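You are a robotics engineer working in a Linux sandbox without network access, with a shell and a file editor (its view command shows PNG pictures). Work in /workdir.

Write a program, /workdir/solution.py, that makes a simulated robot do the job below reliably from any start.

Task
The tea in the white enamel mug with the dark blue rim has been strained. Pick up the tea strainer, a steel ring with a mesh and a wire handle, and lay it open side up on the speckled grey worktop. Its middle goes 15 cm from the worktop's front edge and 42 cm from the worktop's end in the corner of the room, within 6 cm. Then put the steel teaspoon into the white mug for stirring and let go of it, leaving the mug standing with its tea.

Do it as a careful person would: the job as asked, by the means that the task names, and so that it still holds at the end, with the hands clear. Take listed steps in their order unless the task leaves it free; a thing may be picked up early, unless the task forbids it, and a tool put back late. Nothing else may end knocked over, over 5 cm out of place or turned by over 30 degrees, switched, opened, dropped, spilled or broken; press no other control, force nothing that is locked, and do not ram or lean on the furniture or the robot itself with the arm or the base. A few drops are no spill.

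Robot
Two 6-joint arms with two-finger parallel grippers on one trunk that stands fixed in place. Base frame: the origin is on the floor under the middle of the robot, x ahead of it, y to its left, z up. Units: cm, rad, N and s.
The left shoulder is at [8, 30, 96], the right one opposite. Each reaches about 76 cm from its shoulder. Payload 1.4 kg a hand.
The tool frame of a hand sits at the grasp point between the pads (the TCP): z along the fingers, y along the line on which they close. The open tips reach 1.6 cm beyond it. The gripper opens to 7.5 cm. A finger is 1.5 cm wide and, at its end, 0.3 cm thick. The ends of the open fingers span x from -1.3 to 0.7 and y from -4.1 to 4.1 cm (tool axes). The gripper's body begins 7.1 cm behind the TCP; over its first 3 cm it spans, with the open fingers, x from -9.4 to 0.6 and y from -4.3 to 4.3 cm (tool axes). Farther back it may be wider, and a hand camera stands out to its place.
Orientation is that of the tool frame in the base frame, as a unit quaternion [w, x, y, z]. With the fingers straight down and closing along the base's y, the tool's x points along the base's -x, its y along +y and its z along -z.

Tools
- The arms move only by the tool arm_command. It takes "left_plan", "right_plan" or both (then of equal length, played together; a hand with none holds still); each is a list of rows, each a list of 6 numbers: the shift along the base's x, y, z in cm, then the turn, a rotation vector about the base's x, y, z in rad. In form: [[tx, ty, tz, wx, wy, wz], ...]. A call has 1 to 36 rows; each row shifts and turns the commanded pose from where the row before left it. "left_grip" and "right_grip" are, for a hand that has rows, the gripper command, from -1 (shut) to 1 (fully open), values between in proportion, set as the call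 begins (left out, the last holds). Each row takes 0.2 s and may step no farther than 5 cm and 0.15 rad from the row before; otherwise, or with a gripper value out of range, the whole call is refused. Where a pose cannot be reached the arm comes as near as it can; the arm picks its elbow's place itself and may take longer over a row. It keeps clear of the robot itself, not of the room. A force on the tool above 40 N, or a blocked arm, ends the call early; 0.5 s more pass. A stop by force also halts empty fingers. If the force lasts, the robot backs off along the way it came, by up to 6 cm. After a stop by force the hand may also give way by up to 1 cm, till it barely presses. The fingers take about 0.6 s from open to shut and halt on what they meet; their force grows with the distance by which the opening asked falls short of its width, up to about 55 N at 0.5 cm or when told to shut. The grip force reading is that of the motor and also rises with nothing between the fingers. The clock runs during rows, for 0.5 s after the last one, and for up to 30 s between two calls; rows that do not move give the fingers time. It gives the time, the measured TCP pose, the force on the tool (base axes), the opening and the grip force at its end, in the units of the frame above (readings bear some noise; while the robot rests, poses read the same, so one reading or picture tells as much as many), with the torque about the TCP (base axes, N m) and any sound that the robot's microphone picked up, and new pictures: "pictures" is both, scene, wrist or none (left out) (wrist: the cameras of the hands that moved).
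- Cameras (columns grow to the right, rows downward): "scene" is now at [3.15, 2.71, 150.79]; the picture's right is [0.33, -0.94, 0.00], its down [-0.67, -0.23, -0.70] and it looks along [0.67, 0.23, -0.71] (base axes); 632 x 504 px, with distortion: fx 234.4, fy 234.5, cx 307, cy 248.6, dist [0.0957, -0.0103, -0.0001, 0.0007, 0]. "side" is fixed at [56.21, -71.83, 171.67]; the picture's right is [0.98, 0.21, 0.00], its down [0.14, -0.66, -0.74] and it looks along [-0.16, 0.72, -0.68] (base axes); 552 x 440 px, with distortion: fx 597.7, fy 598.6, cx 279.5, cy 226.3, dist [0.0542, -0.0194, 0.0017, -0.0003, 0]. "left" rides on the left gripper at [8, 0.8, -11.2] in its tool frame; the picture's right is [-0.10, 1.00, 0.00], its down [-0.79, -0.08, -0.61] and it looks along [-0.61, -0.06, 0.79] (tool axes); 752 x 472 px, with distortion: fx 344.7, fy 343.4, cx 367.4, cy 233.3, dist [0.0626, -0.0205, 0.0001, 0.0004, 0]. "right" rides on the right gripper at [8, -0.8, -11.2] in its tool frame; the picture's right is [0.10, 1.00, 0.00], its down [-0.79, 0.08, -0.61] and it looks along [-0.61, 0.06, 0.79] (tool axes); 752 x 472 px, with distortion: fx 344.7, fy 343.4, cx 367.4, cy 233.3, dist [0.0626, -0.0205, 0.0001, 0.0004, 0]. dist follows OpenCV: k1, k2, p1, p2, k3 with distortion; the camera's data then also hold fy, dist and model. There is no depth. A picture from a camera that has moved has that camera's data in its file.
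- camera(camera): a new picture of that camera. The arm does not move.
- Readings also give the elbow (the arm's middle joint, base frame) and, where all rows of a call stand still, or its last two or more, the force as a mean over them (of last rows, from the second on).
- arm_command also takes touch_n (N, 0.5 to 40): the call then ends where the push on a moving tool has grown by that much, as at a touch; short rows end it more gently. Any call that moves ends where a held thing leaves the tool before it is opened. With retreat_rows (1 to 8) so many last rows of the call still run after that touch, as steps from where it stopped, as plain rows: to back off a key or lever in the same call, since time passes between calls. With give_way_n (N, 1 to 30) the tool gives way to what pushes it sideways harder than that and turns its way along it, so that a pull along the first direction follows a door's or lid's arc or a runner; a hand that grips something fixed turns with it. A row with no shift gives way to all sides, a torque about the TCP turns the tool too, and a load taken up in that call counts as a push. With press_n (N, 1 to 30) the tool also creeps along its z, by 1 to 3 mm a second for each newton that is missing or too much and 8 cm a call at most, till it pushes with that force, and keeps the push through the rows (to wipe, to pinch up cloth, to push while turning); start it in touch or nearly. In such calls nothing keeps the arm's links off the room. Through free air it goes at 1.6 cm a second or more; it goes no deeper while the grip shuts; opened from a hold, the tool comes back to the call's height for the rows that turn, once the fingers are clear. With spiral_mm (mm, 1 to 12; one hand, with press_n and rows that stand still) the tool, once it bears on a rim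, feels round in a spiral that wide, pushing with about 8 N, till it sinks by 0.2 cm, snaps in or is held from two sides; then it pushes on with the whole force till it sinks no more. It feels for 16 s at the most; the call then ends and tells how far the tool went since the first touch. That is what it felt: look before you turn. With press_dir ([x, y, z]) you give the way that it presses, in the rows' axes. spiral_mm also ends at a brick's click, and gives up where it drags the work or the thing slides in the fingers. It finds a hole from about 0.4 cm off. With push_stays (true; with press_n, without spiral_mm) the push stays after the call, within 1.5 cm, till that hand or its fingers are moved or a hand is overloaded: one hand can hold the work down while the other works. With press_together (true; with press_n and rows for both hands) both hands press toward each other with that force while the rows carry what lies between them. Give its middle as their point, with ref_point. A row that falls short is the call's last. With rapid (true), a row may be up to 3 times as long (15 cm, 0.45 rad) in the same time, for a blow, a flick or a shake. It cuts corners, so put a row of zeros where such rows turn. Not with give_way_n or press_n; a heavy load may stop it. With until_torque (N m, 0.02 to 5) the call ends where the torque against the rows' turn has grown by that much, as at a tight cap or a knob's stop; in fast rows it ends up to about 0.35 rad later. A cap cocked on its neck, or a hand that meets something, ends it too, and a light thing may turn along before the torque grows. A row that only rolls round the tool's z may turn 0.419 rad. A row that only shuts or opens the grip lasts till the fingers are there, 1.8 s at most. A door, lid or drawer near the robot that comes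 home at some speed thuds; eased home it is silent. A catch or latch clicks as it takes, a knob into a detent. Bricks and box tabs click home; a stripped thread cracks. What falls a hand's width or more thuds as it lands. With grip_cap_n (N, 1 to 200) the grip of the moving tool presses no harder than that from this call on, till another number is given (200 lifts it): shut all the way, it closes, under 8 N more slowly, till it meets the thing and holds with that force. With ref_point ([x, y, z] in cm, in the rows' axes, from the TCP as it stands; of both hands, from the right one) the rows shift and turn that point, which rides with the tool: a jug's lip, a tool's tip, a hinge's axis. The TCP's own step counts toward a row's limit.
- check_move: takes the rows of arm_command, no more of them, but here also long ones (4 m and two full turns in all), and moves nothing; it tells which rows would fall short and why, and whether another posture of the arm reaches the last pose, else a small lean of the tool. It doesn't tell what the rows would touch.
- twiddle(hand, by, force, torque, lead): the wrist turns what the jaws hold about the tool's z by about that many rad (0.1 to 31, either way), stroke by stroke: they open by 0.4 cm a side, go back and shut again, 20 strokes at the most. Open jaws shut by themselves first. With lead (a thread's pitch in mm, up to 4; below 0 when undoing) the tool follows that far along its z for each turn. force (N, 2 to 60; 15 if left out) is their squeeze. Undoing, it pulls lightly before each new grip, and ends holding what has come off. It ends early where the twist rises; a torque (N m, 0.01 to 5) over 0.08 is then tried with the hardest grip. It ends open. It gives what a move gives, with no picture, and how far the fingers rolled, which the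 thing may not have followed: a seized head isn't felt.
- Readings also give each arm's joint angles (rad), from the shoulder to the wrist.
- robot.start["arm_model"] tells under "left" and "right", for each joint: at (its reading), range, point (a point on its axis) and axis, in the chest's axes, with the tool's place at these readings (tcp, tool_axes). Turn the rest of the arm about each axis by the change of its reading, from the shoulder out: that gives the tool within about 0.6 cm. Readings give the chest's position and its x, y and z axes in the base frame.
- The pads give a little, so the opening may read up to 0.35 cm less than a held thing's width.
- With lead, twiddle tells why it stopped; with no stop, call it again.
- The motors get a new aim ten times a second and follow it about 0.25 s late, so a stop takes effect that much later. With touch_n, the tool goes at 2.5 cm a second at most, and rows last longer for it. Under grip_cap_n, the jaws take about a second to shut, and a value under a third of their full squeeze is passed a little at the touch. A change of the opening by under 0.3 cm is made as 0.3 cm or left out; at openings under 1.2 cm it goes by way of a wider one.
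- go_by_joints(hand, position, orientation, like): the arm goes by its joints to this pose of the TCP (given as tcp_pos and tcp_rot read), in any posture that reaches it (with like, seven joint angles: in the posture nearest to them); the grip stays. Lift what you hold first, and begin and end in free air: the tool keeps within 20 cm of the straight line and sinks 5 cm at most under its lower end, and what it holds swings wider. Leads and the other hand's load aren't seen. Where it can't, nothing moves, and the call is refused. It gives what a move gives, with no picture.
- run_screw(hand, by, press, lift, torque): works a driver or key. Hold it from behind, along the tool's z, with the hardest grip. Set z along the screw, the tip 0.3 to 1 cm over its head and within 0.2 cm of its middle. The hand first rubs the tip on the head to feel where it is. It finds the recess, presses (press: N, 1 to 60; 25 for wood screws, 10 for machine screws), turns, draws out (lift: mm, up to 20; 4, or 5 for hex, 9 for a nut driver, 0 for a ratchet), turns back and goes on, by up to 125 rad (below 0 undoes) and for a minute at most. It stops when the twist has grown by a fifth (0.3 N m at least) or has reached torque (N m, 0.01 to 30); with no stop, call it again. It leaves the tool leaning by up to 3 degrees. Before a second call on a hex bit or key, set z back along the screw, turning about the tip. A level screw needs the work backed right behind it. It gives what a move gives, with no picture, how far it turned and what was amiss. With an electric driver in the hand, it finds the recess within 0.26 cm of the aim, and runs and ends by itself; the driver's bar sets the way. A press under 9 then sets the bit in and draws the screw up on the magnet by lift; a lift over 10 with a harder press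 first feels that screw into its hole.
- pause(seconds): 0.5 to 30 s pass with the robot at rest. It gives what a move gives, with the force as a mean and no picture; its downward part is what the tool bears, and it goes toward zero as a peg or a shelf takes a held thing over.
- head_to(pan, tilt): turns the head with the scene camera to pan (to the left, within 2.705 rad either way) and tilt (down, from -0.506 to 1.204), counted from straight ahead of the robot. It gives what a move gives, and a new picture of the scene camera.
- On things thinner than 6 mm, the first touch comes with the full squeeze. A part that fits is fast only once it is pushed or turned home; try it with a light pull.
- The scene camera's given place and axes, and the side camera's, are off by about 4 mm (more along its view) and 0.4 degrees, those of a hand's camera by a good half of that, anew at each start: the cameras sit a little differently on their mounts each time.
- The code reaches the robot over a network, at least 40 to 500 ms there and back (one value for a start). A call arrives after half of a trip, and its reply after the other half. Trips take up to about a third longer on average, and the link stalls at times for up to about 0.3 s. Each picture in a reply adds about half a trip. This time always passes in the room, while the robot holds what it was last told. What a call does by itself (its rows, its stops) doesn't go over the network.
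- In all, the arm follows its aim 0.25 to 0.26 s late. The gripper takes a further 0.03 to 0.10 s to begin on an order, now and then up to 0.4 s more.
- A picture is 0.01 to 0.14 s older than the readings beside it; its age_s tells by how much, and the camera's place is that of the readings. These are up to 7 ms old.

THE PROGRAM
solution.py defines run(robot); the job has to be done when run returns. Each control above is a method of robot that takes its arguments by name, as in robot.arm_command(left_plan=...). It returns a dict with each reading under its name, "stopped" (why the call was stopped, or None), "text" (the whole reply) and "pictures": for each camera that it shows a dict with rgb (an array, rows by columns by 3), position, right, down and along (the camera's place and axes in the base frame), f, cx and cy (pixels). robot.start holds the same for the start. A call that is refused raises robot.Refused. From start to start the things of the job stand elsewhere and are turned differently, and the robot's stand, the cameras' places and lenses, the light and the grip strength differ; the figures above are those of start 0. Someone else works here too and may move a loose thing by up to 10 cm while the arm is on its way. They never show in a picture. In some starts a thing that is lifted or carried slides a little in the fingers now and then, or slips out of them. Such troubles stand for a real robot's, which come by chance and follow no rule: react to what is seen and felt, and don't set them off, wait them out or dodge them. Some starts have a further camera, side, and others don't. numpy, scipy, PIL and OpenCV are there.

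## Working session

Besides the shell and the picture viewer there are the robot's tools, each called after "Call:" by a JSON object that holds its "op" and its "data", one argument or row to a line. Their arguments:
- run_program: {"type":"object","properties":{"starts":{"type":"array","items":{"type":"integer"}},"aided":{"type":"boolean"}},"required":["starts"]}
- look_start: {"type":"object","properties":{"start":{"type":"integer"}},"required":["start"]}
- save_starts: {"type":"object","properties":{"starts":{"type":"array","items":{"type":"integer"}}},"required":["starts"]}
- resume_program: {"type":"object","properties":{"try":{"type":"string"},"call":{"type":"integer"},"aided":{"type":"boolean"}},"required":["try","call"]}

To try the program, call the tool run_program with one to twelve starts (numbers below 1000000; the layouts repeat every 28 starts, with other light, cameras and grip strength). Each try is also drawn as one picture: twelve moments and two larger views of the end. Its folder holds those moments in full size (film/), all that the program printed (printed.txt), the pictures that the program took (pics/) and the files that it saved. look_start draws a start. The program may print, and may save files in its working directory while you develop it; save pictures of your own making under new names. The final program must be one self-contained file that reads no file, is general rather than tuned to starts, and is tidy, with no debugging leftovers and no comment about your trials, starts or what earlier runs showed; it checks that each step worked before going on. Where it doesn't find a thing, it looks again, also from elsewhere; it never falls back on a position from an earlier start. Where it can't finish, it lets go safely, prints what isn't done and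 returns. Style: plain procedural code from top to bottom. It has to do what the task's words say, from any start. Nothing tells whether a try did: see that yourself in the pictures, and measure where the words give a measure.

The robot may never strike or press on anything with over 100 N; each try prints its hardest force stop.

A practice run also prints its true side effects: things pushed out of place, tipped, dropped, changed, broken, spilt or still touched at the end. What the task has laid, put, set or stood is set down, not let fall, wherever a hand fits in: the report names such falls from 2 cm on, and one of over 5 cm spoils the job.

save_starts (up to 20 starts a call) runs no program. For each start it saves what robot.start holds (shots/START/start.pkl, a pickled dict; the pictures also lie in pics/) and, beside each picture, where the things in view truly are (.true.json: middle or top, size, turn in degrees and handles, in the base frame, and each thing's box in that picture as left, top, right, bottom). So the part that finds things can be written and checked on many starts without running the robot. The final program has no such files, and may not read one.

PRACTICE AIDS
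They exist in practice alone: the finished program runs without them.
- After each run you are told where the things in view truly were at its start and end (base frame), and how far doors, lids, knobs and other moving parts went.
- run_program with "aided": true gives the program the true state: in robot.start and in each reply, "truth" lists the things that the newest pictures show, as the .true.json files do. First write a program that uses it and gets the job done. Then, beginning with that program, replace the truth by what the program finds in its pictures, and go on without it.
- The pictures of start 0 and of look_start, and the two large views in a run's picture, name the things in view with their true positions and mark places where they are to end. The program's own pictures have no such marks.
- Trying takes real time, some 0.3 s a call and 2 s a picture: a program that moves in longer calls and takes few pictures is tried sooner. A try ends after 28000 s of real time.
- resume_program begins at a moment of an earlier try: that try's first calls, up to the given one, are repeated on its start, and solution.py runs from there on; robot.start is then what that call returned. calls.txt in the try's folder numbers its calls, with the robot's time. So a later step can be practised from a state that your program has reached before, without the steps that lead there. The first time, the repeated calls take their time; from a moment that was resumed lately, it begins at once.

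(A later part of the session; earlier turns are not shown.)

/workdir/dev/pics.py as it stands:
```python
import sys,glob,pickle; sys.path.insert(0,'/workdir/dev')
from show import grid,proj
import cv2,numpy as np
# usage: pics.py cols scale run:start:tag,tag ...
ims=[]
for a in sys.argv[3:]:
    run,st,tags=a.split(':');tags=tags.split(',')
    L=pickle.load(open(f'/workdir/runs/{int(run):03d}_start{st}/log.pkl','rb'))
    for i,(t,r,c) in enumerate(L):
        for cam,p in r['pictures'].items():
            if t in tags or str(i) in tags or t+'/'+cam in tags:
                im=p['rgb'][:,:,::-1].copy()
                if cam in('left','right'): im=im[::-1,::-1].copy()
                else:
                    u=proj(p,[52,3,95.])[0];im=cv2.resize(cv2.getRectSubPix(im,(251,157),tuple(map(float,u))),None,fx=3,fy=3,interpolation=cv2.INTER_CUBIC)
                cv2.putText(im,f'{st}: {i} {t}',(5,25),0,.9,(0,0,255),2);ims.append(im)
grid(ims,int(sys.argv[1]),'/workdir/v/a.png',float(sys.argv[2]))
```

Call:
{"op": "run_program", "data": {
  "starts": [0,2,3,4,5,13,14,16,17,23,24,26],
  "aided": true
}}

```text
start 0: the program ran to its end; ended at 152 s after 86 calls; force stops 0; side effects: none; picture: runs/010_start0/film.png
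truly, at the start (base frame, cm): tea strainer middle [44.7, 0.1, 100.7], turned -90.0 degrees; store unit worktop top [63.4, -8.0, 91.0], turned -90.0 degrees; teaspoon middle [58.8, -13.9, 91.7], turned -7.0 degrees; enamel mug middle [45.0, -1.7, 95.0], turned -80.0 degrees; mug middle [51.1, 29.0, 95.7], turned -90.0 degrees; marker pen middle [45.0, -50.0, 91.9], turned -20.0 degrees; folded cleaning cloth middle [48.0, -30.0, 91.3], its own corners [[39.9, -21.8, 91.1], [39.8, -22.5, 91.3], [40.3, -22.4, 91.4], [40.6, -22.1, 91.6]], 26% lying open; batch card middle [46.0, -65.0, 91.0], its own corners [[41.8, -58.9, 91.0], [42.7, -71.6, 91.0], [50.2, -71.1, 91.0], [49.3, -58.4, 91.0]], 100% lying open; kettle switch middle [60.3, 38.3, 94.8], turned to 0.0 degrees (shut 0.0, open 14.0); top store unit drawer middle [57.2, 35.7, 77.9], slid to 0.0 (shut 0.0, open 47.5); kettle middle [70.0, 40.7, 102.4], turned -90.0 degrees; labelled sachet middle [63.0, -40.0, 91.4]; kettle lid middle [70.1, 43.5, 112.5], turned to -0.0 degrees (shut 0.0, open 82.0); right store unit cupboard drawer middle [57.2, -54.1, 77.9], slid to 0.0 (shut 0.0, open 47.5); kettle base middle [70.0, 43.8, 92.1], turned -90.0 degrees
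truly, at the end (base frame, cm): tea strainer middle [47.7, 19.4, 93.4], turned -30.0 degrees; store unit worktop top [63.4, -8.0, 91.0], turned -90.0 degrees; teaspoon middle [45.6, -2.6, 97.3], turned 121.0 degrees; enamel mug middle [45.0, -1.7, 95.0], turned -80.0 degrees; marker pen middle [45.0, -50.0, 91.9], turned -20.0 degrees; folded cleaning cloth middle [48.0, -30.0, 91.3], its own corners [[39.9, -21.8, 91.1], [39.8, -22.5, 91.3], [40.3, -22.4, 91.4], [40.6, -22.1, 91.6]], 26% lying open; mug middle [51.1, 29.0, 95.7], turned -90.0 degrees; batch card middle [46.0, -65.0, 91.0], its own corners [[41.8, -58.9, 91.0], [42.7, -71.6, 91.0], [50.2, -71.1, 91.0], [49.3, -58.4, 91.0]], 100% lying open; kettle switch middle [60.3, 38.3, 94.8], turned to 0.0 degrees (shut 0.0, open 14.0); labelled sachet middle [63.0, -40.0, 91.4]; top store unit drawer middle [57.2, 35.7, 77.9], slid to 0.0 (shut 0.0, open 47.5)
truly, parts that move: kettle switch turns from 0 (shut) to 14 (open) degrees: 0 at the start, 0 to 0 on the way, 0 at the end; top store unit drawer slides from 0 (shut) to 475 (open) mm: 0 at the start, 0 to 0 on the way, 0 at the end; kettle lid turns from 0 (shut) to 82 (open) degrees: -0 at the start, -0 to -0 on the way, -0 at the end; right store unit cupboard drawer slides from 0 (shut) to 475 (open) mm: 0 at the start, 0 to 0 on the way, 0 at the end; left store unit cupboard drawer slides from 0 (shut) to 475 (open) mm: 0 at the start, 0 to 0 on the way, 0 at the end; second store unit drawer slides from 0 (shut) to 475 (open) mm: 0 at the start, 0 to 0 on the way, 0 at the end
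Setback: the spoon isn't where it was expected

start 2: the program ran to its end; ended at 533 s after 264 calls; force stops 0; side effects: none; picture: runs/010_start2/film.png
truly, at the start (base frame, cm): tea strainer middle [44.7, 5.8, 100.7], turned -90.0 degrees; store unit worktop top [68.4, -8.0, 91.0], turned -90.0 degrees; teaspoon middle [59.4, -8.2, 91.7], turned -107.0 degrees; enamel mug middle [45.0, 4.0, 95.0], turned -80.0 degrees; mug middle [51.0, 34.7, 95.7], turned -90.0 degrees; folded cleaning cloth middle [53.0, -30.0, 91.3], its own corners [[44.9, -21.8, 91.1], [44.8, -22.5, 91.3], [45.3, -22.4, 91.4], [45.6, -22.1, 91.6]], 26% lying open; marker pen middle [50.0, -50.0, 91.9], turned -20.0 degrees; top store unit drawer middle [62.2, 35.7, 77.9], slid to 0.0 (shut 0.0, open 47.5); kettle switch middle [65.3, 38.3, 94.8], turned to 0.0 degrees (shut 0.0, open 14.0); labelled sachet middle [68.0, -27.0, 91.4]; left store unit cupboard drawer middle [62.2, -10.4, 77.9], slid to 0.0 (shut 0.0, open 47.5); labelled sachet middle [68.0, -40.0, 91.4]; batch card middle [51.0, -65.0, 91.0], its own corners [[46.8, -58.9, 91.0], [47.7, -71.6, 91.0], [55.2, -71.1, 91.0], [54.3, -58.4, 91.0]], 100% lying open; second store unit drawer middle [62.2, 35.7, 63.5], slid to 0.0 (shut 0.0, open 47.5); right store unit cupboard drawer middle [62.2, -54.1, 77.9], slid to 0.0 (shut 0.0, open 47.5)
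truly, at the end (base frame, cm): tea strainer middle [51.2, 19.6, 93.4], turned 2.0 degrees; store unit worktop top [68.4, -8.0, 91.0], turned -90.0 degrees; teaspoon middle [48.9, -8.3, 91.7], turned -149.0 degrees; enamel mug middle [44.6, 4.1, 95.0], turned -85.0 degrees; mug middle [51.0, 34.7, 95.7], turned -90.0 degrees; marker pen middle [50.0, -50.0, 91.9], turned -20.0 degrees; folded cleaning cloth middle [53.0, -30.0, 91.3], its own corners [[44.9, -21.8, 91.1], [44.8, -22.5, 91.3], [45.3, -22.4, 91.4], [45.6, -22.1, 91.6]], 26% lying open; batch card middle [51.0, -65.0, 91.0], its own corners [[46.8, -58.9, 91.0], [47.7, -71.6, 91.0], [55.2, -71.1, 91.0], [54.3, -58.4, 91.0]], 100% lying open
truly, parts that move: top store unit drawer slides from 0 (shut) to 475 (open) mm: 0 at the start, 0 to 0 on the way, 0 at the end; kettle switch turns from 0 (shut) to 14 (open) degrees: 0 at the start, 0 to 0 on the way, 0 at the end; left store unit cupboard drawer slides from 0 (shut) to 475 (open) mm: 0 at the start, 0 to 0 on the way, 0 at the end; second store unit drawer slides from 0 (shut) to 475 (open) mm: 0 at the start, 0 to 0 on the way, 0 at the end; right store unit cupboard drawer slides from 0 (shut) to 475 (open) mm: 0 at the start, 0 to 0 on the way, 0 at the end; kettle lid turns from 0 (shut) to 82 (open) degrees: -0 at the start, -0 to -0 on the way, -0 at the end
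Setback: the spoon isn't where it was expected
Setback: the mug isn't where it was expected
Setback: the mug isn't where it was expected
Setback: the mug isn't where it was expected
Setback: the mug isn't where it was expected
Setback: the mug isn't where it was expected
Setback: the spoon isn't where it was expected
Setback: the mug isn't where it was expected
Not done: the spoon isn't in the mug.

start 3: the program ran to its end; ended at 182 s after 104 calls; force stops 0; side effects: none; picture: runs/010_start3/film.png
truly, at the start (base frame, cm): tea strainer middle [44.7, 3.3, 100.7], turned -90.0 degrees; store unit worktop top [63.4, -8.0, 91.0], turned -90.0 degrees; teaspoon middle [48.6, -10.3, 91.7], turned 18.0 degrees; enamel mug middle [45.0, 1.5, 95.0], turned -80.0 degrees; mug middle [51.1, 32.3, 95.7], turned -90.0 degrees; marker pen middle [45.0, -50.0, 91.9], turned -20.0 degrees; folded cleaning cloth middle [48.0, -30.0, 91.3], its own corners [[39.9, -21.8, 91.1], [39.8, -22.5, 91.3], [40.3, -22.4, 91.4], [40.6, -22.1, 91.6]], 26% lying open; batch card middle [46.0, -65.0, 91.0], its own corners [[41.8, -58.9, 91.0], [42.7, -71.6, 91.0], [50.2, -71.1, 91.0], [49.3, -58.4, 91.0]], 100% lying open; kettle switch middle [60.3, 38.3, 94.8], turned to 0.0 degrees (shut 0.0, open 14.0); top store unit drawer middle [57.2, 35.7, 77.9], slid to 0.0 (shut 0.0, open 47.5); labelled sachet middle [63.0, -40.0, 91.4]; kettle middle [70.0, 40.7, 102.4], turned -90.0 degrees; right store unit cupboard drawer middle [57.2, -54.1, 77.9], slid to 0.0 (shut 0.0, open 47.5); kettle lid middle [70.1, 43.5, 112.5], turned to -0.0 degrees (shut 0.0, open 82.0); kettle base middle [70.0, 43.8, 92.1], turned -90.0 degrees; labelled sachet middle [63.0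, -27.0, 91.4]
truly, at the end (base frame, cm): tea strainer middle [49.0, 18.7, 93.4], turned 0.0 degrees; store unit worktop top [63.4, -8.0, 91.0], turned -90.0 degrees; teaspoon middle [42.1, 3.0, 97.3], turned 23.0 degrees; enamel mug middle [45.0, 1.5, 95.0], turned -80.0 degrees; marker pen middle [45.0, -50.0, 91.9], turned -20.0 degrees; folded cleaning cloth middle [48.0, -30.0, 91.3], its own corners [[39.9, -21.8, 91.1], [39.8, -22.5, 91.3], [40.3, -22.4, 91.4], [40.6, -22.1, 91.6]], 26% lying open; mug middle [51.1, 32.3, 95.7], turned -90.0 degrees; batch card middle [46.0, -65.0, 91.0], its own corners [[41.8, -58.9, 91.0], [42.7, -71.6, 91.0], [50.2, -71.1, 91.0], [49.3, -58.4, 91.0]], 100% lying open; kettle switch middle [60.3, 38.3, 94.8], turned to 0.0 degrees (shut 0.0, open 14.0); labelled sachet middle [63.0, -40.0, 91.4]; top store unit drawer middle [57.2, 35.7, 77.9], slid to 0.0 (shut 0.0, open 47.5)
truly, parts that move: kettle switch turns from 0 (shut) to 14 (open) degrees: 0 at the start, 0 to 0 on the way, 0 at the end; top store unit drawer slides from 0 (shut) to 475 (open) mm: 0 at the start, 0 to 0 on the way, 0 at the end; right store unit cupboard drawer slides from 0 (shut) to 475 (open) mm: 0 at the start, 0 to 0 on the way, 0 at the end; kettle lid turns from 0 (shut) to 82 (open) degrees: -0 at the start, -0 to -0 on the way, -0 at the end; left store unit cupboard drawer slides from 0 (shut) to 475 (open) mm: 0 at the start, 0 to 0 on the way, 0 at the end; second store unit drawer slides from 0 (shut) to 475 (open) mm: 0 at the start, 0 to 0 on the way, 0 at the end
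Setback: the spoon isn't where it was expected
Setback: the right arm stopped: stopped in row 1 (right hand): the held thing left the tool; the commanded pose is now the measured one

start 4: the program ran to its end; ended at 132 s after 63 calls; force stops 0; side effects: none; picture: runs/010_start4/film.png
truly, at the start (base frame, cm): tea strainer middle [49.7, 8.4, 100.7], turned -90.0 degrees; store unit worktop top [68.4, -8.0, 91.0], turned -90.0 degrees; teaspoon middle [55.1, -7.9, 91.7], turned 51.0 degrees; enamel mug middle [50.0, 6.6, 95.0], turned -80.0 degrees; folded cleaning cloth middle [53.0, -30.0, 91.3], its own corners [[44.9, -21.8, 91.1], [44.8, -22.5, 91.3], [45.3, -22.4, 91.4], [45.6, -22.1, 91.6]], 26% lying open; mug middle [56.1, 37.3, 95.7], turned -90.0 degrees; marker pen middle [50.0, -50.0, 91.9], turned -20.0 degrees; top store unit drawer middle [62.2, 35.7, 77.9], slid to 0.0 (shut 0.0, open 47.5); kettle switch middle [65.3, 38.3, 94.8], turned to 0.0 degrees (shut 0.0, open 14.0); labelled sachet middle [68.0, -27.0, 91.4]; left store unit cupboard drawer middle [62.2, -10.4, 77.9], slid to 0.0 (shut 0.0, open 47.5); labelled sachet middle [68.0, -40.0, 91.4]; second store unit drawer middle [62.2, 35.7, 63.5], slid to 0.0 (shut 0.0, open 47.5); batch card middle [51.0, -65.0, 91.0], its own corners [[46.8, -58.9, 91.0], [47.7, -71.6, 91.0], [55.2, -71.1, 91.0], [54.3, -58.4, 91.0]], 100% lying open; right store unit cupboard drawer middle [62.2, -54.1, 77.9], slid to 0.0 (shut 0.0, open 47.5)
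truly, at the end (base frame, cm): tea strainer middle [52.0, 20.1, 93.4], turned 3.0 degrees; store unit worktop top [68.4, -8.0, 91.0], turned -90.0 degrees; teaspoon middle [48.2, 9.4, 96.7], turned -19.0 degrees; enamel mug middle [49.5, 6.4, 95.0], turned -84.0 degrees; marker pen middle [50.0, -50.0, 91.9], turned -20.0 degrees; folded cleaning cloth middle [53.0, -30.0, 91.3], its own corners [[44.9, -21.8, 91.1], [44.8, -22.5, 91.3], [45.3, -22.4, 91.4], [45.6, -22.1, 91.6]], 26% lying open; mug middle [56.1, 37.3, 95.7], turned -90.0 degrees; batch card middle [51.0, -65.0, 91.0], its own corners [[46.8, -58.9, 91.0], [47.7, -71.6, 91.0], [55.2, -71.1, 91.0], [54.3, -58.4, 91.0]], 100% lying open
truly, parts that move: top store unit drawer slides from 0 (shut) to 475 (open) mm: 0 at the start, 0 to 0 on the way, 0 at the end; kettle switch turns from 0 (shut) to 14 (open) degrees: 0 at the start, 0 to 0 on the way, 0 at the end; left store unit cupboard drawer slides from 0 (shut) to 475 (open) mm: 0 at the start, 0 to 0 on the way, 0 at the end; second store unit drawer slides from 0 (shut) to 475 (open) mm: 0 at the start, 0 to 0 on the way, 0 at the end; right store unit cupboard drawer slides from 0 (shut) to 475 (open) mm: 0 at the start, 0 to 0 on the way, 0 at the end; kettle lid turns from 0 (shut) to 82 (open) degrees: -0 at the start, -0 to -0 on the way, -0 at the end
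Setback: no grip on the strainer is within reach
Setback: no grip on the strainer is within reach

start 5: the program ran to its end; ended at 230 s after 142 calls; force stops 0; side effects: none; picture: runs/010_start5/film.png
truly, at the start (base frame, cm): tea strainer middle [49.7, 2.4, 100.7], turned -90.0 degrees; store unit worktop top [68.4, -3.0, 91.0], turned -90.0 degrees; teaspoon middle [55.7, -12.9, 91.7], turned -163.0 degrees; enamel mug middle [50.0, 0.6, 95.0], turned -80.0 degrees; folded cleaning cloth middle [53.0, -25.0, 91.3], its own corners [[44.9, -16.8, 91.1], [44.8, -17.5, 91.3], [45.3, -17.4, 91.4], [45.6, -17.1, 91.6]], 26% lying open; marker pen middle [50.0, -45.0, 91.9], turned -20.0 degrees; mug middle [56.1, 31.3, 95.7], turned -90.0 degrees; top store unit drawer middle [62.2, 40.7, 77.9], slid to 0.0 (shut 0.0, open 47.5); batch card middle [51.0, -60.0, 91.0], its own corners [[46.8, -53.9, 91.0], [47.7, -66.6, 91.0], [55.2, -66.1, 91.0], [54.3, -53.4, 91.0]], 100% lying open; kettle switch middle [65.3, 43.3, 94.8], turned to 0.0 degrees (shut 0.0, open 14.0); labelled sachet middle [68.0, -35.0, 91.4]; right store unit cupboard drawer middle [62.2, -49.1, 77.9], slid to 0.0 (shut 0.0, open 47.5); labelled sachet middle [68.0, -22.0, 91.4]; left store unit cupboard drawer middle [62.2, -5.4, 77.9], slid to 0.0 (shut 0.0, open 47.5); second store unit drawer middle [62.2, 40.7, 63.5], slid to 0.0 (shut 0.0, open 47.5)
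truly, at the end (base frame, cm): tea strainer middle [51.4, 23.1, 93.4], turned -48.0 degrees; store unit worktop top [68.4, -3.0, 91.0], turned -90.0 degrees; teaspoon middle [51.8, 1.4, 97.0], turned 166.0 degrees; enamel mug middle [50.0, 0.6, 95.0], turned -80.0 degrees; marker pen middle [50.0, -45.0, 91.9], turned -20.0 degrees; batch card middle [51.0, -60.0, 91.0], its own corners [[46.8, -53.9, 91.0], [47.7, -66.6, 91.0], [55.2, -66.1, 91.0], [54.3, -53.4, 91.0]], 100% lying open; mug middle [56.1, 31.3, 95.7], turned -90.0 degrees; folded cleaning cloth middle [53.0, -25.0, 91.3], its own corners [[44.9, -16.8, 91.1], [44.8, -17.5, 91.3], [45.3, -17.4, 91.4], [45.7, -17.1, 91.6]], 26% lying open
truly, parts that move: top store unit drawer slides from 0 (shut) to 475 (open) mm: 0 at the start, 0 to 0 on the way, 0 at the end; kettle switch turns from 0 (shut) to 14 (open) degrees: 0 at the start, 0 to 0 on the way, 0 at the end; right store unit cupboard drawer slides from 0 (shut) to 475 (open) mm: 0 at the start, 0 to 0 on the way, 0 at the end; left store unit cupboard drawer slides from 0 (shut) to 475 (open) mm: 0 at the start, 0 to 0 on the way, 0 at the end; second store unit drawer slides from 0 (shut) to 475 (open) mm: 0 at the start, 0 to 0 on the way, 0 at the end; kettle lid turns from 0 (shut) to 82 (open) degrees: -0 at the start, -0 to -0 on the way, -0 at the end
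Setback: the fingers haven't got the spoon by its handle
Setback: the mug isn't where it was expected

start 13: the program ran to its end; ended at 147 s after 88 calls; force stops 0; side effects: none; picture: runs/010_start13/film.png
truly, at the start (base frame, cm): tea strainer middle [44.7, -1.9, 100.7], turned -90.0 degrees; store unit worktop top [63.4, -8.0, 91.0], turned -90.0 degrees; teaspoon middle [49.6, -19.6, 91.7], turned -177.0 degrees; enamel mug middle [45.0, -3.7, 95.0], turned -80.0 degrees; mug middle [51.1, 27.0, 95.7], turned -90.0 degrees; marker pen middle [45.0, -50.0, 91.9], turned -20.0 degrees; folded cleaning cloth middle [48.0, -30.0, 91.3], its own corners [[39.9, -21.8, 91.1], [39.8, -22.5, 91.3], [40.3, -22.4, 91.4], [40.6, -22.1, 91.6]], 26% lying open; batch card middle [46.0, -65.0, 91.0], its own corners [[41.8, -58.9, 91.0], [42.7, -71.6, 91.0], [50.2, -71.1, 91.0], [49.3, -58.4, 91.0]], 100% lying open; kettle switch middle [60.3, 38.3, 94.8], turned to 0.0 degrees (shut 0.0, open 14.0); top store unit drawer middle [57.2, 35.7, 77.9], slid to 0.0 (shut 0.0, open 47.5); kettle middle [70.0, 40.7, 102.4], turned -90.0 degrees; labelled sachet middle [63.0, -40.0, 91.4]; kettle lid middle [70.1, 43.5, 112.5], turned to -0.0 degrees (shut 0.0, open 82.0); right store unit cupboard drawer middle [57.2, -54.1, 77.9], slid to 0.0 (shut 0.0, open 47.5); kettle base middle [70.0, 43.8, 92.1], turned -90.0 degrees; labelled sachet middle [63.0, -27.0, 91.4]
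truly, at the end (base frame, cm): tea strainer middle [46.6, 20.0, 93.4], turned -48.0 degrees; store unit worktop top [63.4, -8.0, 91.0], turned -90.0 degrees; teaspoon middle [46.7, -2.3, 96.9], turned 164.0 degrees; enamel mug middle [45.0, -3.7, 95.0], turned -80.0 degrees; marker pen middle [45.0, -50.0, 91.9], turned -20.0 degrees; folded cleaning cloth middle [48.0, -30.0, 91.3], its own corners [[39.9, -21.8, 91.1], [39.8, -22.5, 91.3], [40.3, -22.4, 91.4], [40.6, -22.1, 91.6]], 26% lying open; mug middle [51.1, 27.0, 95.7], turned -90.0 degrees; batch card middle [46.0, -65.0, 91.0], its own corners [[41.8, -58.9, 91.0], [42.7, -71.6, 91.0], [50.2, -71.1, 91.0], [49.3, -58.4, 91.0]], 100% lying open; kettle switch middle [60.3, 38.3, 94.8], turned to 0.0 degrees (shut 0.0, open 14.0); labelled sachet middle [63.0, -40.0, 91.4]
truly, parts that move: kettle switch turns from 0 (shut) to 14 (open) degrees: 0 at the start, 0 to 0 on the way, 0 at the end; top store unit drawer slides from 0 (shut) to 475 (open) mm: 0 at the start, 0 to 0 on the way, 0 at the end; kettle lid turns from 0 (shut) to 82 (open) degrees: -0 at the start, -0 to -0 on the way, -0 at the end; right store unit cupboard drawer slides from 0 (shut) to 475 (open) mm: 0 at the start, 0 to 0 on the way, 0 at the end; left store unit cupboard drawer slides from 0 (shut) to 475 (open) mm: 0 at the start, 0 to 0 on the way, 0 at the end; second store unit drawer slides from 0 (shut) to 475 (open) mm: 0 at the start, 0 to 0 on the way, 0 at the end
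Setback: the right arm can't reach that far

start 14: the program ran to its end; ended at 440 s after 239 calls; force stops 0; side effects: none; picture: runs/010_start14/film.png
truly, at the start (base frame, cm): tea strainer middle [58.1, 5.8, 100.7], turned -90.0 degrees; store unit worktop top [83.4, -8.0, 91.0], turned -90.0 degrees; teaspoon middle [58.9, -16.2, 91.7], turned 142.0 degrees; enamel mug middle [58.4, 4.0, 95.0], turned -80.0 degrees; mug middle [64.4, 34.7, 95.7], turned -90.0 degrees; folded cleaning cloth middle [68.0, -30.0, 91.3], its own corners [[59.9, -21.8, 91.1], [59.8, -22.5, 91.3], [60.3, -22.4, 91.4], [60.6, -22.1, 91.6]], 26% lying open; marker pen middle [65.0, -50.0, 91.9], turned -20.0 degrees; top store unit drawer middle [77.2, 35.7, 77.9], slid to 0.0 (shut 0.0, open 47.5); kettle switch middle [80.3, 38.3, 94.8], turned to 0.0 degrees (shut 0.0, open 14.0); labelled sachet middle [83.0, -27.0, 91.4]; batch card middle [66.0, -65.0, 91.0], its own corners [[61.8, -58.9, 91.0], [62.7, -71.6, 91.0], [70.2, -71.1, 91.0], [69.3, -58.4, 91.0]], 100% lying open; left store unit cupboard drawer middle [77.2, -10.4, 77.9], slid to 0.0 (shut 0.0, open 47.5); labelled sachet middle [83.0, -40.0, 91.4]
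truly, at the end (base frame, cm): tea strainer middle [68.9, 17.3, 93.4], turned -3.0 degrees; store unit worktop top [83.4, -8.0, 91.0], turned -90.0 degrees; teaspoon middle [60.2, -15.6, 91.7], turned 165.0 degrees; enamel mug middle [58.4, 4.0, 95.0], turned -80.0 degrees
truly, parts that move: top store unit drawer slides from 0 (shut) to 475 (open) mm: 0 at the start, 0 to 0 on the way, 0 at the end; kettle switch turns from 0 (shut) to 14 (open) degrees: 0 at the start, 0 to 0 on the way, 0 at the end; left store unit cupboard drawer slides from 0 (shut) to 475 (open) mm: 0 at the start, 0 to 0 on the way, 0 at the end; kettle lid turns from 0 (shut) to 82 (open) degrees: -0 at the start, -0 to -0 on the way, -0 at the end; second store unit drawer slides from 0 (shut) to 475 (open) mm: 0 at the start, 0 to 0 on the way, 0 at the end; right store unit cupboard drawer slides from 0 (shut) to 475 (open) mm: 0 at the start, 0 to 0 on the way, 0 at the end
Setback: the mug isn't where it was expected
Setback: the mug isn't where it was expected
Setback: the mug isn't where it was expected
Setback: the mug isn't where it was expected
Setback: the mug isn't where it was expected
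Setback: the mug isn't where it was expected
Setback: the mug isn't where it was expected
Setback: the mug isn't where it was expected
Not done: the spoon isn't in the mug.

start 16: the program ran to its end; ended at 114 s after 65 calls; force stops 0; side effects: none; picture: runs/010_start16/film.png
truly, at the start (base frame, cm): tea strainer middle [48.6, 5.8, 100.7], turned -90.0 degrees; store unit worktop top [63.4, -8.0, 91.0], turned -90.0 degrees; teaspoon middle [40.2, -16.3, 91.7], turned 35.0 degrees; enamel mug middle [48.9, 4.0, 95.0], turned -80.0 degrees; marker pen middle [45.0, -50.0, 91.9], turned -20.0 degrees; mug middle [54.9, 34.7, 95.7], turned -90.0 degrees; folded cleaning cloth middle [48.0, -30.0, 91.3], its own corners [[39.9, -21.8, 91.1], [39.8, -22.5, 91.3], [40.3, -22.4, 91.4], [40.6, -22.1, 91.6]], 26% lying open; batch card middle [46.0, -65.0, 91.0], its own corners [[41.8, -58.9, 91.0], [42.7, -71.6, 91.0], [50.2, -71.1, 91.0], [49.3, -58.4, 91.0]], 100% lying open; kettle switch middle [60.3, 38.3, 94.8], turned to 0.0 degrees (shut 0.0, open 14.0); top store unit drawer middle [57.2, 35.7, 77.9], slid to 0.0 (shut 0.0, open 47.5); kettle middle [70.0, 40.7, 102.4], turned -90.0 degrees; labelled sachet middle [63.0, -40.0, 91.4]; kettle lid middle [70.1, 43.5, 112.5], turned to -0.0 degrees (shut 0.0, open 82.0); right store unit cupboard drawer middle [57.2, -54.1, 77.9], slid to 0.0 (shut 0.0, open 47.5); kettle base middle [70.0, 43.8, 92.1], turned -90.0 degrees
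truly, at the end (base frame, cm): tea strainer middle [47.7, 19.4, 93.4], turned 1.0 degrees; store unit worktop top [63.4, -8.0, 91.0], turned -90.0 degrees; teaspoon middle [46.9, 5.8, 96.8], turned -1.0 degrees; enamel mug middle [48.9, 4.0, 95.0], turned -80.0 degrees; marker pen middle [45.0, -50.0, 91.9], turned -20.0 degrees; folded cleaning cloth middle [48.0, -30.0, 91.3], its own corners [[39.9, -21.8, 91.1], [39.8, -22.5, 91.3], [40.3, -22.4, 91.4], [40.6, -22.1, 91.6]], 26% lying open; mug middle [54.9, 34.7, 95.7], turned -90.0 degrees; batch card middle [46.0, -65.0, 91.0], its own corners [[41.8, -58.9, 91.0], [42.7, -71.6, 91.0], [50.2, -71.1, 91.0], [49.3, -58.4, 91.0]], 100% lying open; kettle switch middle [60.3, 38.3, 94.8], turned to 0.0 degrees (shut 0.0, open 14.0); labelled sachet middle [63.0, -40.0, 91.4]
truly, parts that move: kettle switch turns from 0 (shut) to 14 (open) degrees: 0 at the start, 0 to 0 on the way, 0 at the end; top store unit drawer slides from 0 (shut) to 475 (open) mm: 0 at the start, 0 to 0 on the way, 0 at the end; kettle lid turns from 0 (shut) to 82 (open) degrees: -0 at the start, -0 to -0 on the way, -0 at the end; right store unit cupboard drawer slides from 0 (shut) to 475 (open) mm: 0 at the start, 0 to 0 on the way, 0 at the end; left store unit cupboard drawer slides from 0 (shut) to 475 (open) mm: 0 at the start, 0 to 0 on the way, 0 at the end; second store unit drawer slides from 0 (shut) to 475 (open) mm: 0 at the start, 0 to 0 on the way, 0 at the end

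start 17: the program ran to its end; ended at 73 s after 27 calls; force stops 0; side effects: strainer tipped; picture: runs/010_start17/film.png
truly, at the start (base frame, cm): tea strainer middle [64.7, 2.1, 100.7], turned -90.0 degrees; store unit worktop top [83.4, -8.0, 91.0], turned -90.0 degrees; teaspoon middle [62.6, -11.2, 91.7], turned -172.0 degrees; enamel mug middle [65.0, 0.3, 95.0], turned -80.0 degrees; folded cleaning cloth middle [68.0, -30.0, 91.3], its own corners [[59.9, -21.8, 91.1], [59.8, -22.5, 91.3], [60.3, -22.4, 91.4], [60.6, -22.1, 91.6]], 26% lying open; mug middle [71.1, 31.1, 95.7], turned -90.0 degrees; top store unit drawer middle [77.2, 35.7, 77.9], slid to 0.0 (shut 0.0, open 47.5); kettle switch middle [80.3, 38.3, 94.8], turned to 0.0 degrees (shut 0.0, open 14.0); labelled sachet middle [83.0, -27.0, 91.4]; batch card middle [66.0, -65.0, 91.0], its own corners [[61.8, -58.9, 91.0], [62.7, -71.6, 91.0], [70.2, -71.1, 91.0], [69.3, -58.4, 91.0]], 100% lying open; left store unit cupboard drawer middle [77.2, -10.4, 77.9], slid to 0.0 (shut 0.0, open 47.5); labelled sachet middle [83.0, -40.0, 91.4]
truly, at the end (base frame, cm): tea strainer middle [66.7, 2.0, 101.0], turned -89.0 degrees; store unit worktop top [83.4, -8.0, 91.0], turned -90.0 degrees; teaspoon middle [62.6, -11.2, 91.7], turned -172.0 degrees; enamel mug middle [64.8, 0.2, 95.0], turned -79.0 degrees
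truly, parts that move: top store unit drawer slides from 0 (shut) to 475 (open) mm: 0 at the start, 0 to 0 on the way, 0 at the end; kettle switch turns from 0 (shut) to 14 (open) degrees: 0 at the start, 0 to 0 on the way, 0 at the end; left store unit cupboard drawer slides from 0 (shut) to 475 (open) mm: 0 at the start, 0 to 0 on the way, 0 at the end; kettle lid turns from 0 (shut) to 82 (open) degrees: -0 at the start, -0 to -0 on the way, -0 at the end
Setback: the fingers haven't got the strainer by its handle
Setback: the strainer isn't where it was expected
Setback: no grip on the strainer is within reach
Setback: no grip on the strainer is within reach
Setback: no grip on the strainer is within reach
Setback: no grip on the strainer is within reach
Setback: no grip on the strainer is within reach
Setback: no grip on the strainer is within reach
Not done: the strainer isn't in its place, and the spoon isn't in the mug.

start 23: the program ran to its end; ended at 181 s after 100 calls; force stops 0; side effects: none; picture: runs/010_start23/film.png
truly, at the start (base frame, cm): tea strainer middle [56.9, 5.8, 100.7], turned -90.0 degrees; store unit worktop top [83.4, -8.0, 91.0], turned -90.0 degrees; teaspoon middle [57.5, -13.0, 91.7], turned 6.0 degrees; enamel mug middle [57.2, 4.0, 95.0], turned -80.0 degrees; mug middle [63.3, 34.7, 95.7], turned -90.0 degrees; folded cleaning cloth middle [68.0, -30.0, 91.3], its own corners [[59.9, -21.8, 91.1], [59.8, -22.5, 91.3], [60.3, -22.4, 91.4], [60.6, -22.1, 91.6]], 26% lying open; marker pen middle [65.0, -50.0, 91.9], turned -20.0 degrees; top store unit drawer middle [77.2, 35.7, 77.9], slid to 0.0 (shut 0.0, open 47.5); kettle switch middle [80.3, 38.3, 94.8], turned to 0.0 degrees (shut 0.0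, open 14.0); labelled sachet middle [83.0, -27.0, 91.4]; left store unit cupboard drawer middle [77.2, -10.4, 77.9], slid to 0.0 (shut 0.0, open 47.5); batch card middle [66.0, -65.0, 91.0], its own corners [[61.8, -58.9, 91.0], [62.7, -71.6, 91.0], [70.2, -71.1, 91.0], [69.3, -58.4, 91.0]], 100% lying open; labelled sachet middle [83.0, -40.0, 91.4]
truly, at the end (base frame, cm): tea strainer middle [71.0, 20.5, 93.4], turned -4.0 degrees; store unit worktop top [83.4, -8.0, 91.0], turned -90.0 degrees; teaspoon middle [55.6, 3.1, 97.3], turned 47.0 degrees; enamel mug middle [57.2, 4.0, 95.0], turned -80.0 degrees; mug middle [63.3, 34.7, 95.7], turned -90.0 degrees
truly, parts that move: top store unit drawer slides from 0 (shut) to 475 (open) mm: 0 at the start, 0 to 0 on the way, 0 at the end; kettle switch turns from 0 (shut) to 14 (open) degrees: 0 at the start, 0 to 0 on the way, 0 at the end; left store unit cupboard drawer slides from 0 (shut) to 475 (open) mm: 0 at the start, 0 to 0 on the way, 0 at the end; kettle lid turns from 0 (shut) to 82 (open) degrees: -0 at the start, -0 to -0 on the way, -0 at the end; second store unit drawer slides from 0 (shut) to 475 (open) mm: 0 at the start, 0 to 0 on the way, 0 at the end
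Setback: the spoon isn't where it was expected
Setback: the spoon has slipped

start 24: the program ran to its end; ended at 101 s after 41 calls; force stops 0; side effects: none; picture: runs/010_start24/film.png
truly, at the start (base frame, cm): tea strainer middle [58.7, 5.8, 100.7], turned -90.0 degrees; store unit worktop top [83.4, -8.0, 91.0], turned -90.0 degrees; teaspoon middle [61.4, -14.1, 91.7], turned 180.0 degrees; enamel mug middle [59.0, 4.0, 95.0], turned -80.0 degrees; mug middle [65.0, 34.7, 95.7], turned -90.0 degrees; folded cleaning cloth middle [68.0, -30.0, 91.3], its own corners [[59.9, -21.8, 91.1], [59.8, -22.5, 91.3], [60.3, -22.4, 91.4], [60.6, -22.1, 91.6]], 26% lying open; marker pen middle [65.0, -50.0, 91.9], turned -20.0 degrees; top store unit drawer middle [77.2, 35.7, 77.9], slid to 0.0 (shut 0.0, open 47.5); kettle switch middle [80.3, 38.3, 94.8], turned to 0.0 degrees (shut 0.0, open 14.0); labelled sachet middle [83.0, -27.0, 91.4]; left store unit cupboard drawer middle [77.2, -10.4, 77.9], slid to 0.0 (shut 0.0, open 47.5); batch card middle [66.0, -65.0, 91.0], its own corners [[61.8, -58.9, 91.0], [62.7, -71.6, 91.0], [70.2, -71.1, 91.0], [69.3, -58.4, 91.0]], 100% lying open; labelled sachet middle [83.0, -40.0, 91.4]
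truly, at the end (base frame, cm): tea strainer middle [69.0, 18.9, 93.4], turned -5.0 degrees; store unit worktop top [83.4, -8.0, 91.0], turned -90.0 degrees; teaspoon middle [61.4, -14.1, 91.7], turned 180.0 degrees; enamel mug middle [59.0, 4.0, 95.0], turned -80.0 degrees
truly, parts that move: top store unit drawer slides from 0 (shut) to 475 (open) mm: 0 at the start, 0 to 0 on the way, 0 at the end; kettle switch turns from 0 (shut) to 14 (open) degrees: 0 at the start, 0 to 0 on the way, 0 at the end; left store unit cupboard drawer slides from 0 (shut) to 475 (open) mm: 0 at the start, 0 to 0 on the way, 0 at the end; kettle lid turns from 0 (shut) to 82 (open) degrees: -0 at the start, -0 to -0 on the way, -0 at the end; second store unit drawer slides from 0 (shut) to 475 (open) mm: 0 at the start, 0 to 0 on the way, 0 at the end
Setback: no grip on the spoon is within reach
Setback: no grip on the spoon is within reach
Setback: no grip on the spoon is within reach
Setback: no grip on the spoon is within reach
Setback: no grip on the spoon is within reach
Setback: no grip on the spoon is within reach
Setback: no grip on the spoon is within reach
Setback: no grip on the spoon is within reach
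Not done: the spoon isn't in the mug.

start 26: the program ran to its end; ended at 334 s after 194 calls; force stops 0; side effects: none; picture: runs/010_start26/film.png
truly, at the start (base frame, cm): tea strainer middle [49.7, -1.5, 100.7], turned -90.0 degrees; store unit worktop top [68.4, -8.0, 91.0], turned -90.0 degrees; teaspoon middle [63.9, -8.5, 91.7], turned 137.0 degrees; enamel mug middle [50.0, -3.3, 95.0], turned -80.0 degrees; folded cleaning cloth middle [53.0, -30.0, 91.3], its own corners [[44.9, -21.8, 91.1], [44.8, -22.5, 91.3], [45.3, -22.4, 91.4], [45.6, -22.1, 91.6]], 26% lying open; mug middle [56.1, 27.4, 95.7], turned -90.0 degrees; marker pen middle [50.0, -50.0, 91.9], turned -20.0 degrees; top store unit drawer middle [62.2, 35.7, 77.9], slid to 0.0 (shut 0.0, open 47.5); kettle switch middle [65.3, 38.3, 94.8], turned to 0.0 degrees (shut 0.0, open 14.0); labelled sachet middle [68.0, -27.0, 91.4]; labelled sachet middle [68.0, -40.0, 91.4]; left store unit cupboard drawer middle [62.2, -10.4, 77.9], slid to 0.0 (shut 0.0, open 47.5); second store unit drawer middle [62.2, 35.7, 63.5], slid to 0.0 (shut 0.0, open 47.5); right store unit cupboard drawer middle [62.2, -54.1, 77.9], slid to 0.0 (shut 0.0, open 47.5)
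truly, at the end (base frame, cm): tea strainer middle [53.2, 20.1, 93.4], turned -44.0 degrees; store unit worktop top [68.4, -8.0, 91.0], turned -90.0 degrees; teaspoon middle [47.1, -0.7, 97.7], turned -5.0 degrees; enamel mug middle [50.0, -3.3, 95.0], turned -80.0 degrees; marker pen middle [50.0, -50.0, 91.9], turned -20.0 degrees; folded cleaning cloth middle [53.0, -30.0, 91.3], its own corners [[44.9, -21.8, 91.1], [44.8, -22.5, 91.3], [45.3, -22.4, 91.4], [45.6, -22.1, 91.6]], 26% lying open; mug middle [56.1, 27.4, 95.7], turned -90.0 degrees; batch card middle [51.0, -65.0, 91.0], its own corners [[46.8, -58.9, 91.0], [47.7, -71.6, 91.0], [55.2, -71.1, 91.0], [54.3, -58.4, 91.0]], 100% lying open
truly, parts that move: top store unit drawer slides from 0 (shut) to 475 (open) mm: 0 at the start, 0 to 0 on the way, 0 at the end; kettle switch turns from 0 (shut) to 14 (open) degrees: 0 at the start, 0 to 0 on the way, 0 at the end; left store unit cupboard drawer slides from 0 (shut) to 475 (open) mm: 0 at the start, 0 to 0 on the way, 0 at the end; second store unit drawer slides from 0 (shut) to 475 (open) mm: 0 at the start, 0 to 0 on the way, 0 at the end; right store unit cupboard drawer slides from 0 (shut) to 475 (open) mm: 0 at the start, 0 to 0 on the way, 0 at the end; kettle lid turns from 0 (shut) to 82 (open) degrees: -0 at the start, -0 to -0 on the way, -0 at the end
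Setback: the right arm stopped: stopped in row 3 (right hand): the held thing left the tool; the commanded pose is now the measured one
Setback: the right arm stopped: stopped in row 12 (right hand): the held thing left the tool; the commanded pose is now the measured one
Setback: the right arm stopped: stopped in row 6 (right hand): the held thing left the tool; the commanded pose is now the measured one
```

```bash
cd /workdir; for s in 17; do echo "== $s"; head -28 runs/010_start$s/notes.txt | cut -c1-110; done; echo == 4; head -12 runs/010_start4/notes.txt | cut -c1-110; for s in 2 14 5; do echo "== $s"; grep -B2 "SETBACK.*mug" runs/010_start$s/notes.txt | head -7| cut -c1-110; done; python3 dev/pics.py 3 0.6 10:17:wide,hover,at 10:2:$(grep -m1 "SETBACK.*mug" runs/010_start2/notes.txt | cut -d' ' -f2) 10:14:$(grep -m1 "SETBACK.*mug" runs/010_start14/notes.txt | cut -d' ' -f2)
```

```text
== 17
edges 0.04 20.03 0.49
mugs 0.32 0.31
strainer on mug 0.16
strainer plan [left -11.6 40 10 21 5.9 6.11]
  look -6 0 3 -15 hid 0.04 steep 9.99 cost 8.3
  see mug 1 score 0.39 moved [-0.3 0 -1 -2.3 -0.5 -0]
  see strainer 0.4 score 0.36 moved [0.1 0.1 -0.4 0.3 1.6 0.8]
  see strainer 0.55 score 0.3 moved [-0.1 0.4 0.6 -1.5 1.1 1.7]
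  see strainer 0.25 score 0.29 moved [0.1 0.1 -0 -0.3 0.6 1]
  13 shut open 0.21 Fz 2.6 true [66.7 2 101] -89 69 off [0.6 -0.4 -0]
SETBACK 13 the fingers haven't got the strainer by its handle
mugs 0.4 0.3
strainer on mug 0.06
strainer on worktop 0.13 [70.84 -8.34] 13.78
strainer plan [left -9 45 -10 -21 4.34 4.54]
  look -3 6 3 -15 hid 0.04 steep 16.18 cost 6.74
  see strainer 1 score 0.12 moved [-1.9 -2.7 1.6 7.1 4.7 5.7]
SETBACK 20 the strainer isn't where it was expected
mugs 0.4 0.3
strainer on mug 0.05
strainer on worktop 0.14 [74.39 -4.48] 163.17
SETBACK 22 no grip on the strainer is within reach
mugs 0.4 0.29
strainer on mug 0.06
strainer on worktop 0.13 [65.16 -7.11] -165.44
SETBACK 23 no grip on the strainer is within reach
mugs 0.39 0.29
strainer on mug 0.06
== 4
edges 0.04 12.4 0.27
mugs 0.33 0.26
strainer on mug 0.11
SETBACK 4 no grip on the strainer is within reach
mugs 0.32 0.25
strainer on mug 0.11
SETBACK 5 no grip on the strainer is within reach
mugs 0.33 0.25
strainer on mug 0.12
strainer plan [left -7 45 10 7 3.49 3.88]
  look -3 0 3 -15 hid 0.22 steep 14.75 cost 8.43
  see mug 1 score 0.38 moved [0.3 -0.8 1.5 -5.5 -1.1 -0.1]
== 2
  look -3 0 12 0 hid 1 steep 56.5 cost 12.88
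  see mug 1 score 0 moved [0 0 -0 0 -0.1 0]
SETBACK 88 the mug isn't where it was expected
--
  look -3 0 12 0 hid 1 steep 56.5 cost 12.88
  see mug 1 score 0 moved [0 0 -0 0 -0.1 0]
SETBACK 117 the mug isn't where it was expected
== 14
  look -3 -3 12 0 hid 1 steep 54.08 cost 13.04
  see mug 1 score 0 moved [0 0 -0 0 -0.1 0]
SETBACK 49 the mug isn't where it was expected
--
  look -3 -3 12 0 hid 1 steep 54.08 cost 13.04
  see mug 1 score 0 moved [0 0 -0 0 -0.1 0]
SETBACK 74 the mug isn't where it was expected
== 5
  look -18 0 0 -15 hid 0.28 steep 18.64 cost 11.4
  see mug 1 score 0.26 moved [0.7 2.9 -1.5 0.9 -0.6 0]
SETBACK 102 the mug isn't where it was expected
```

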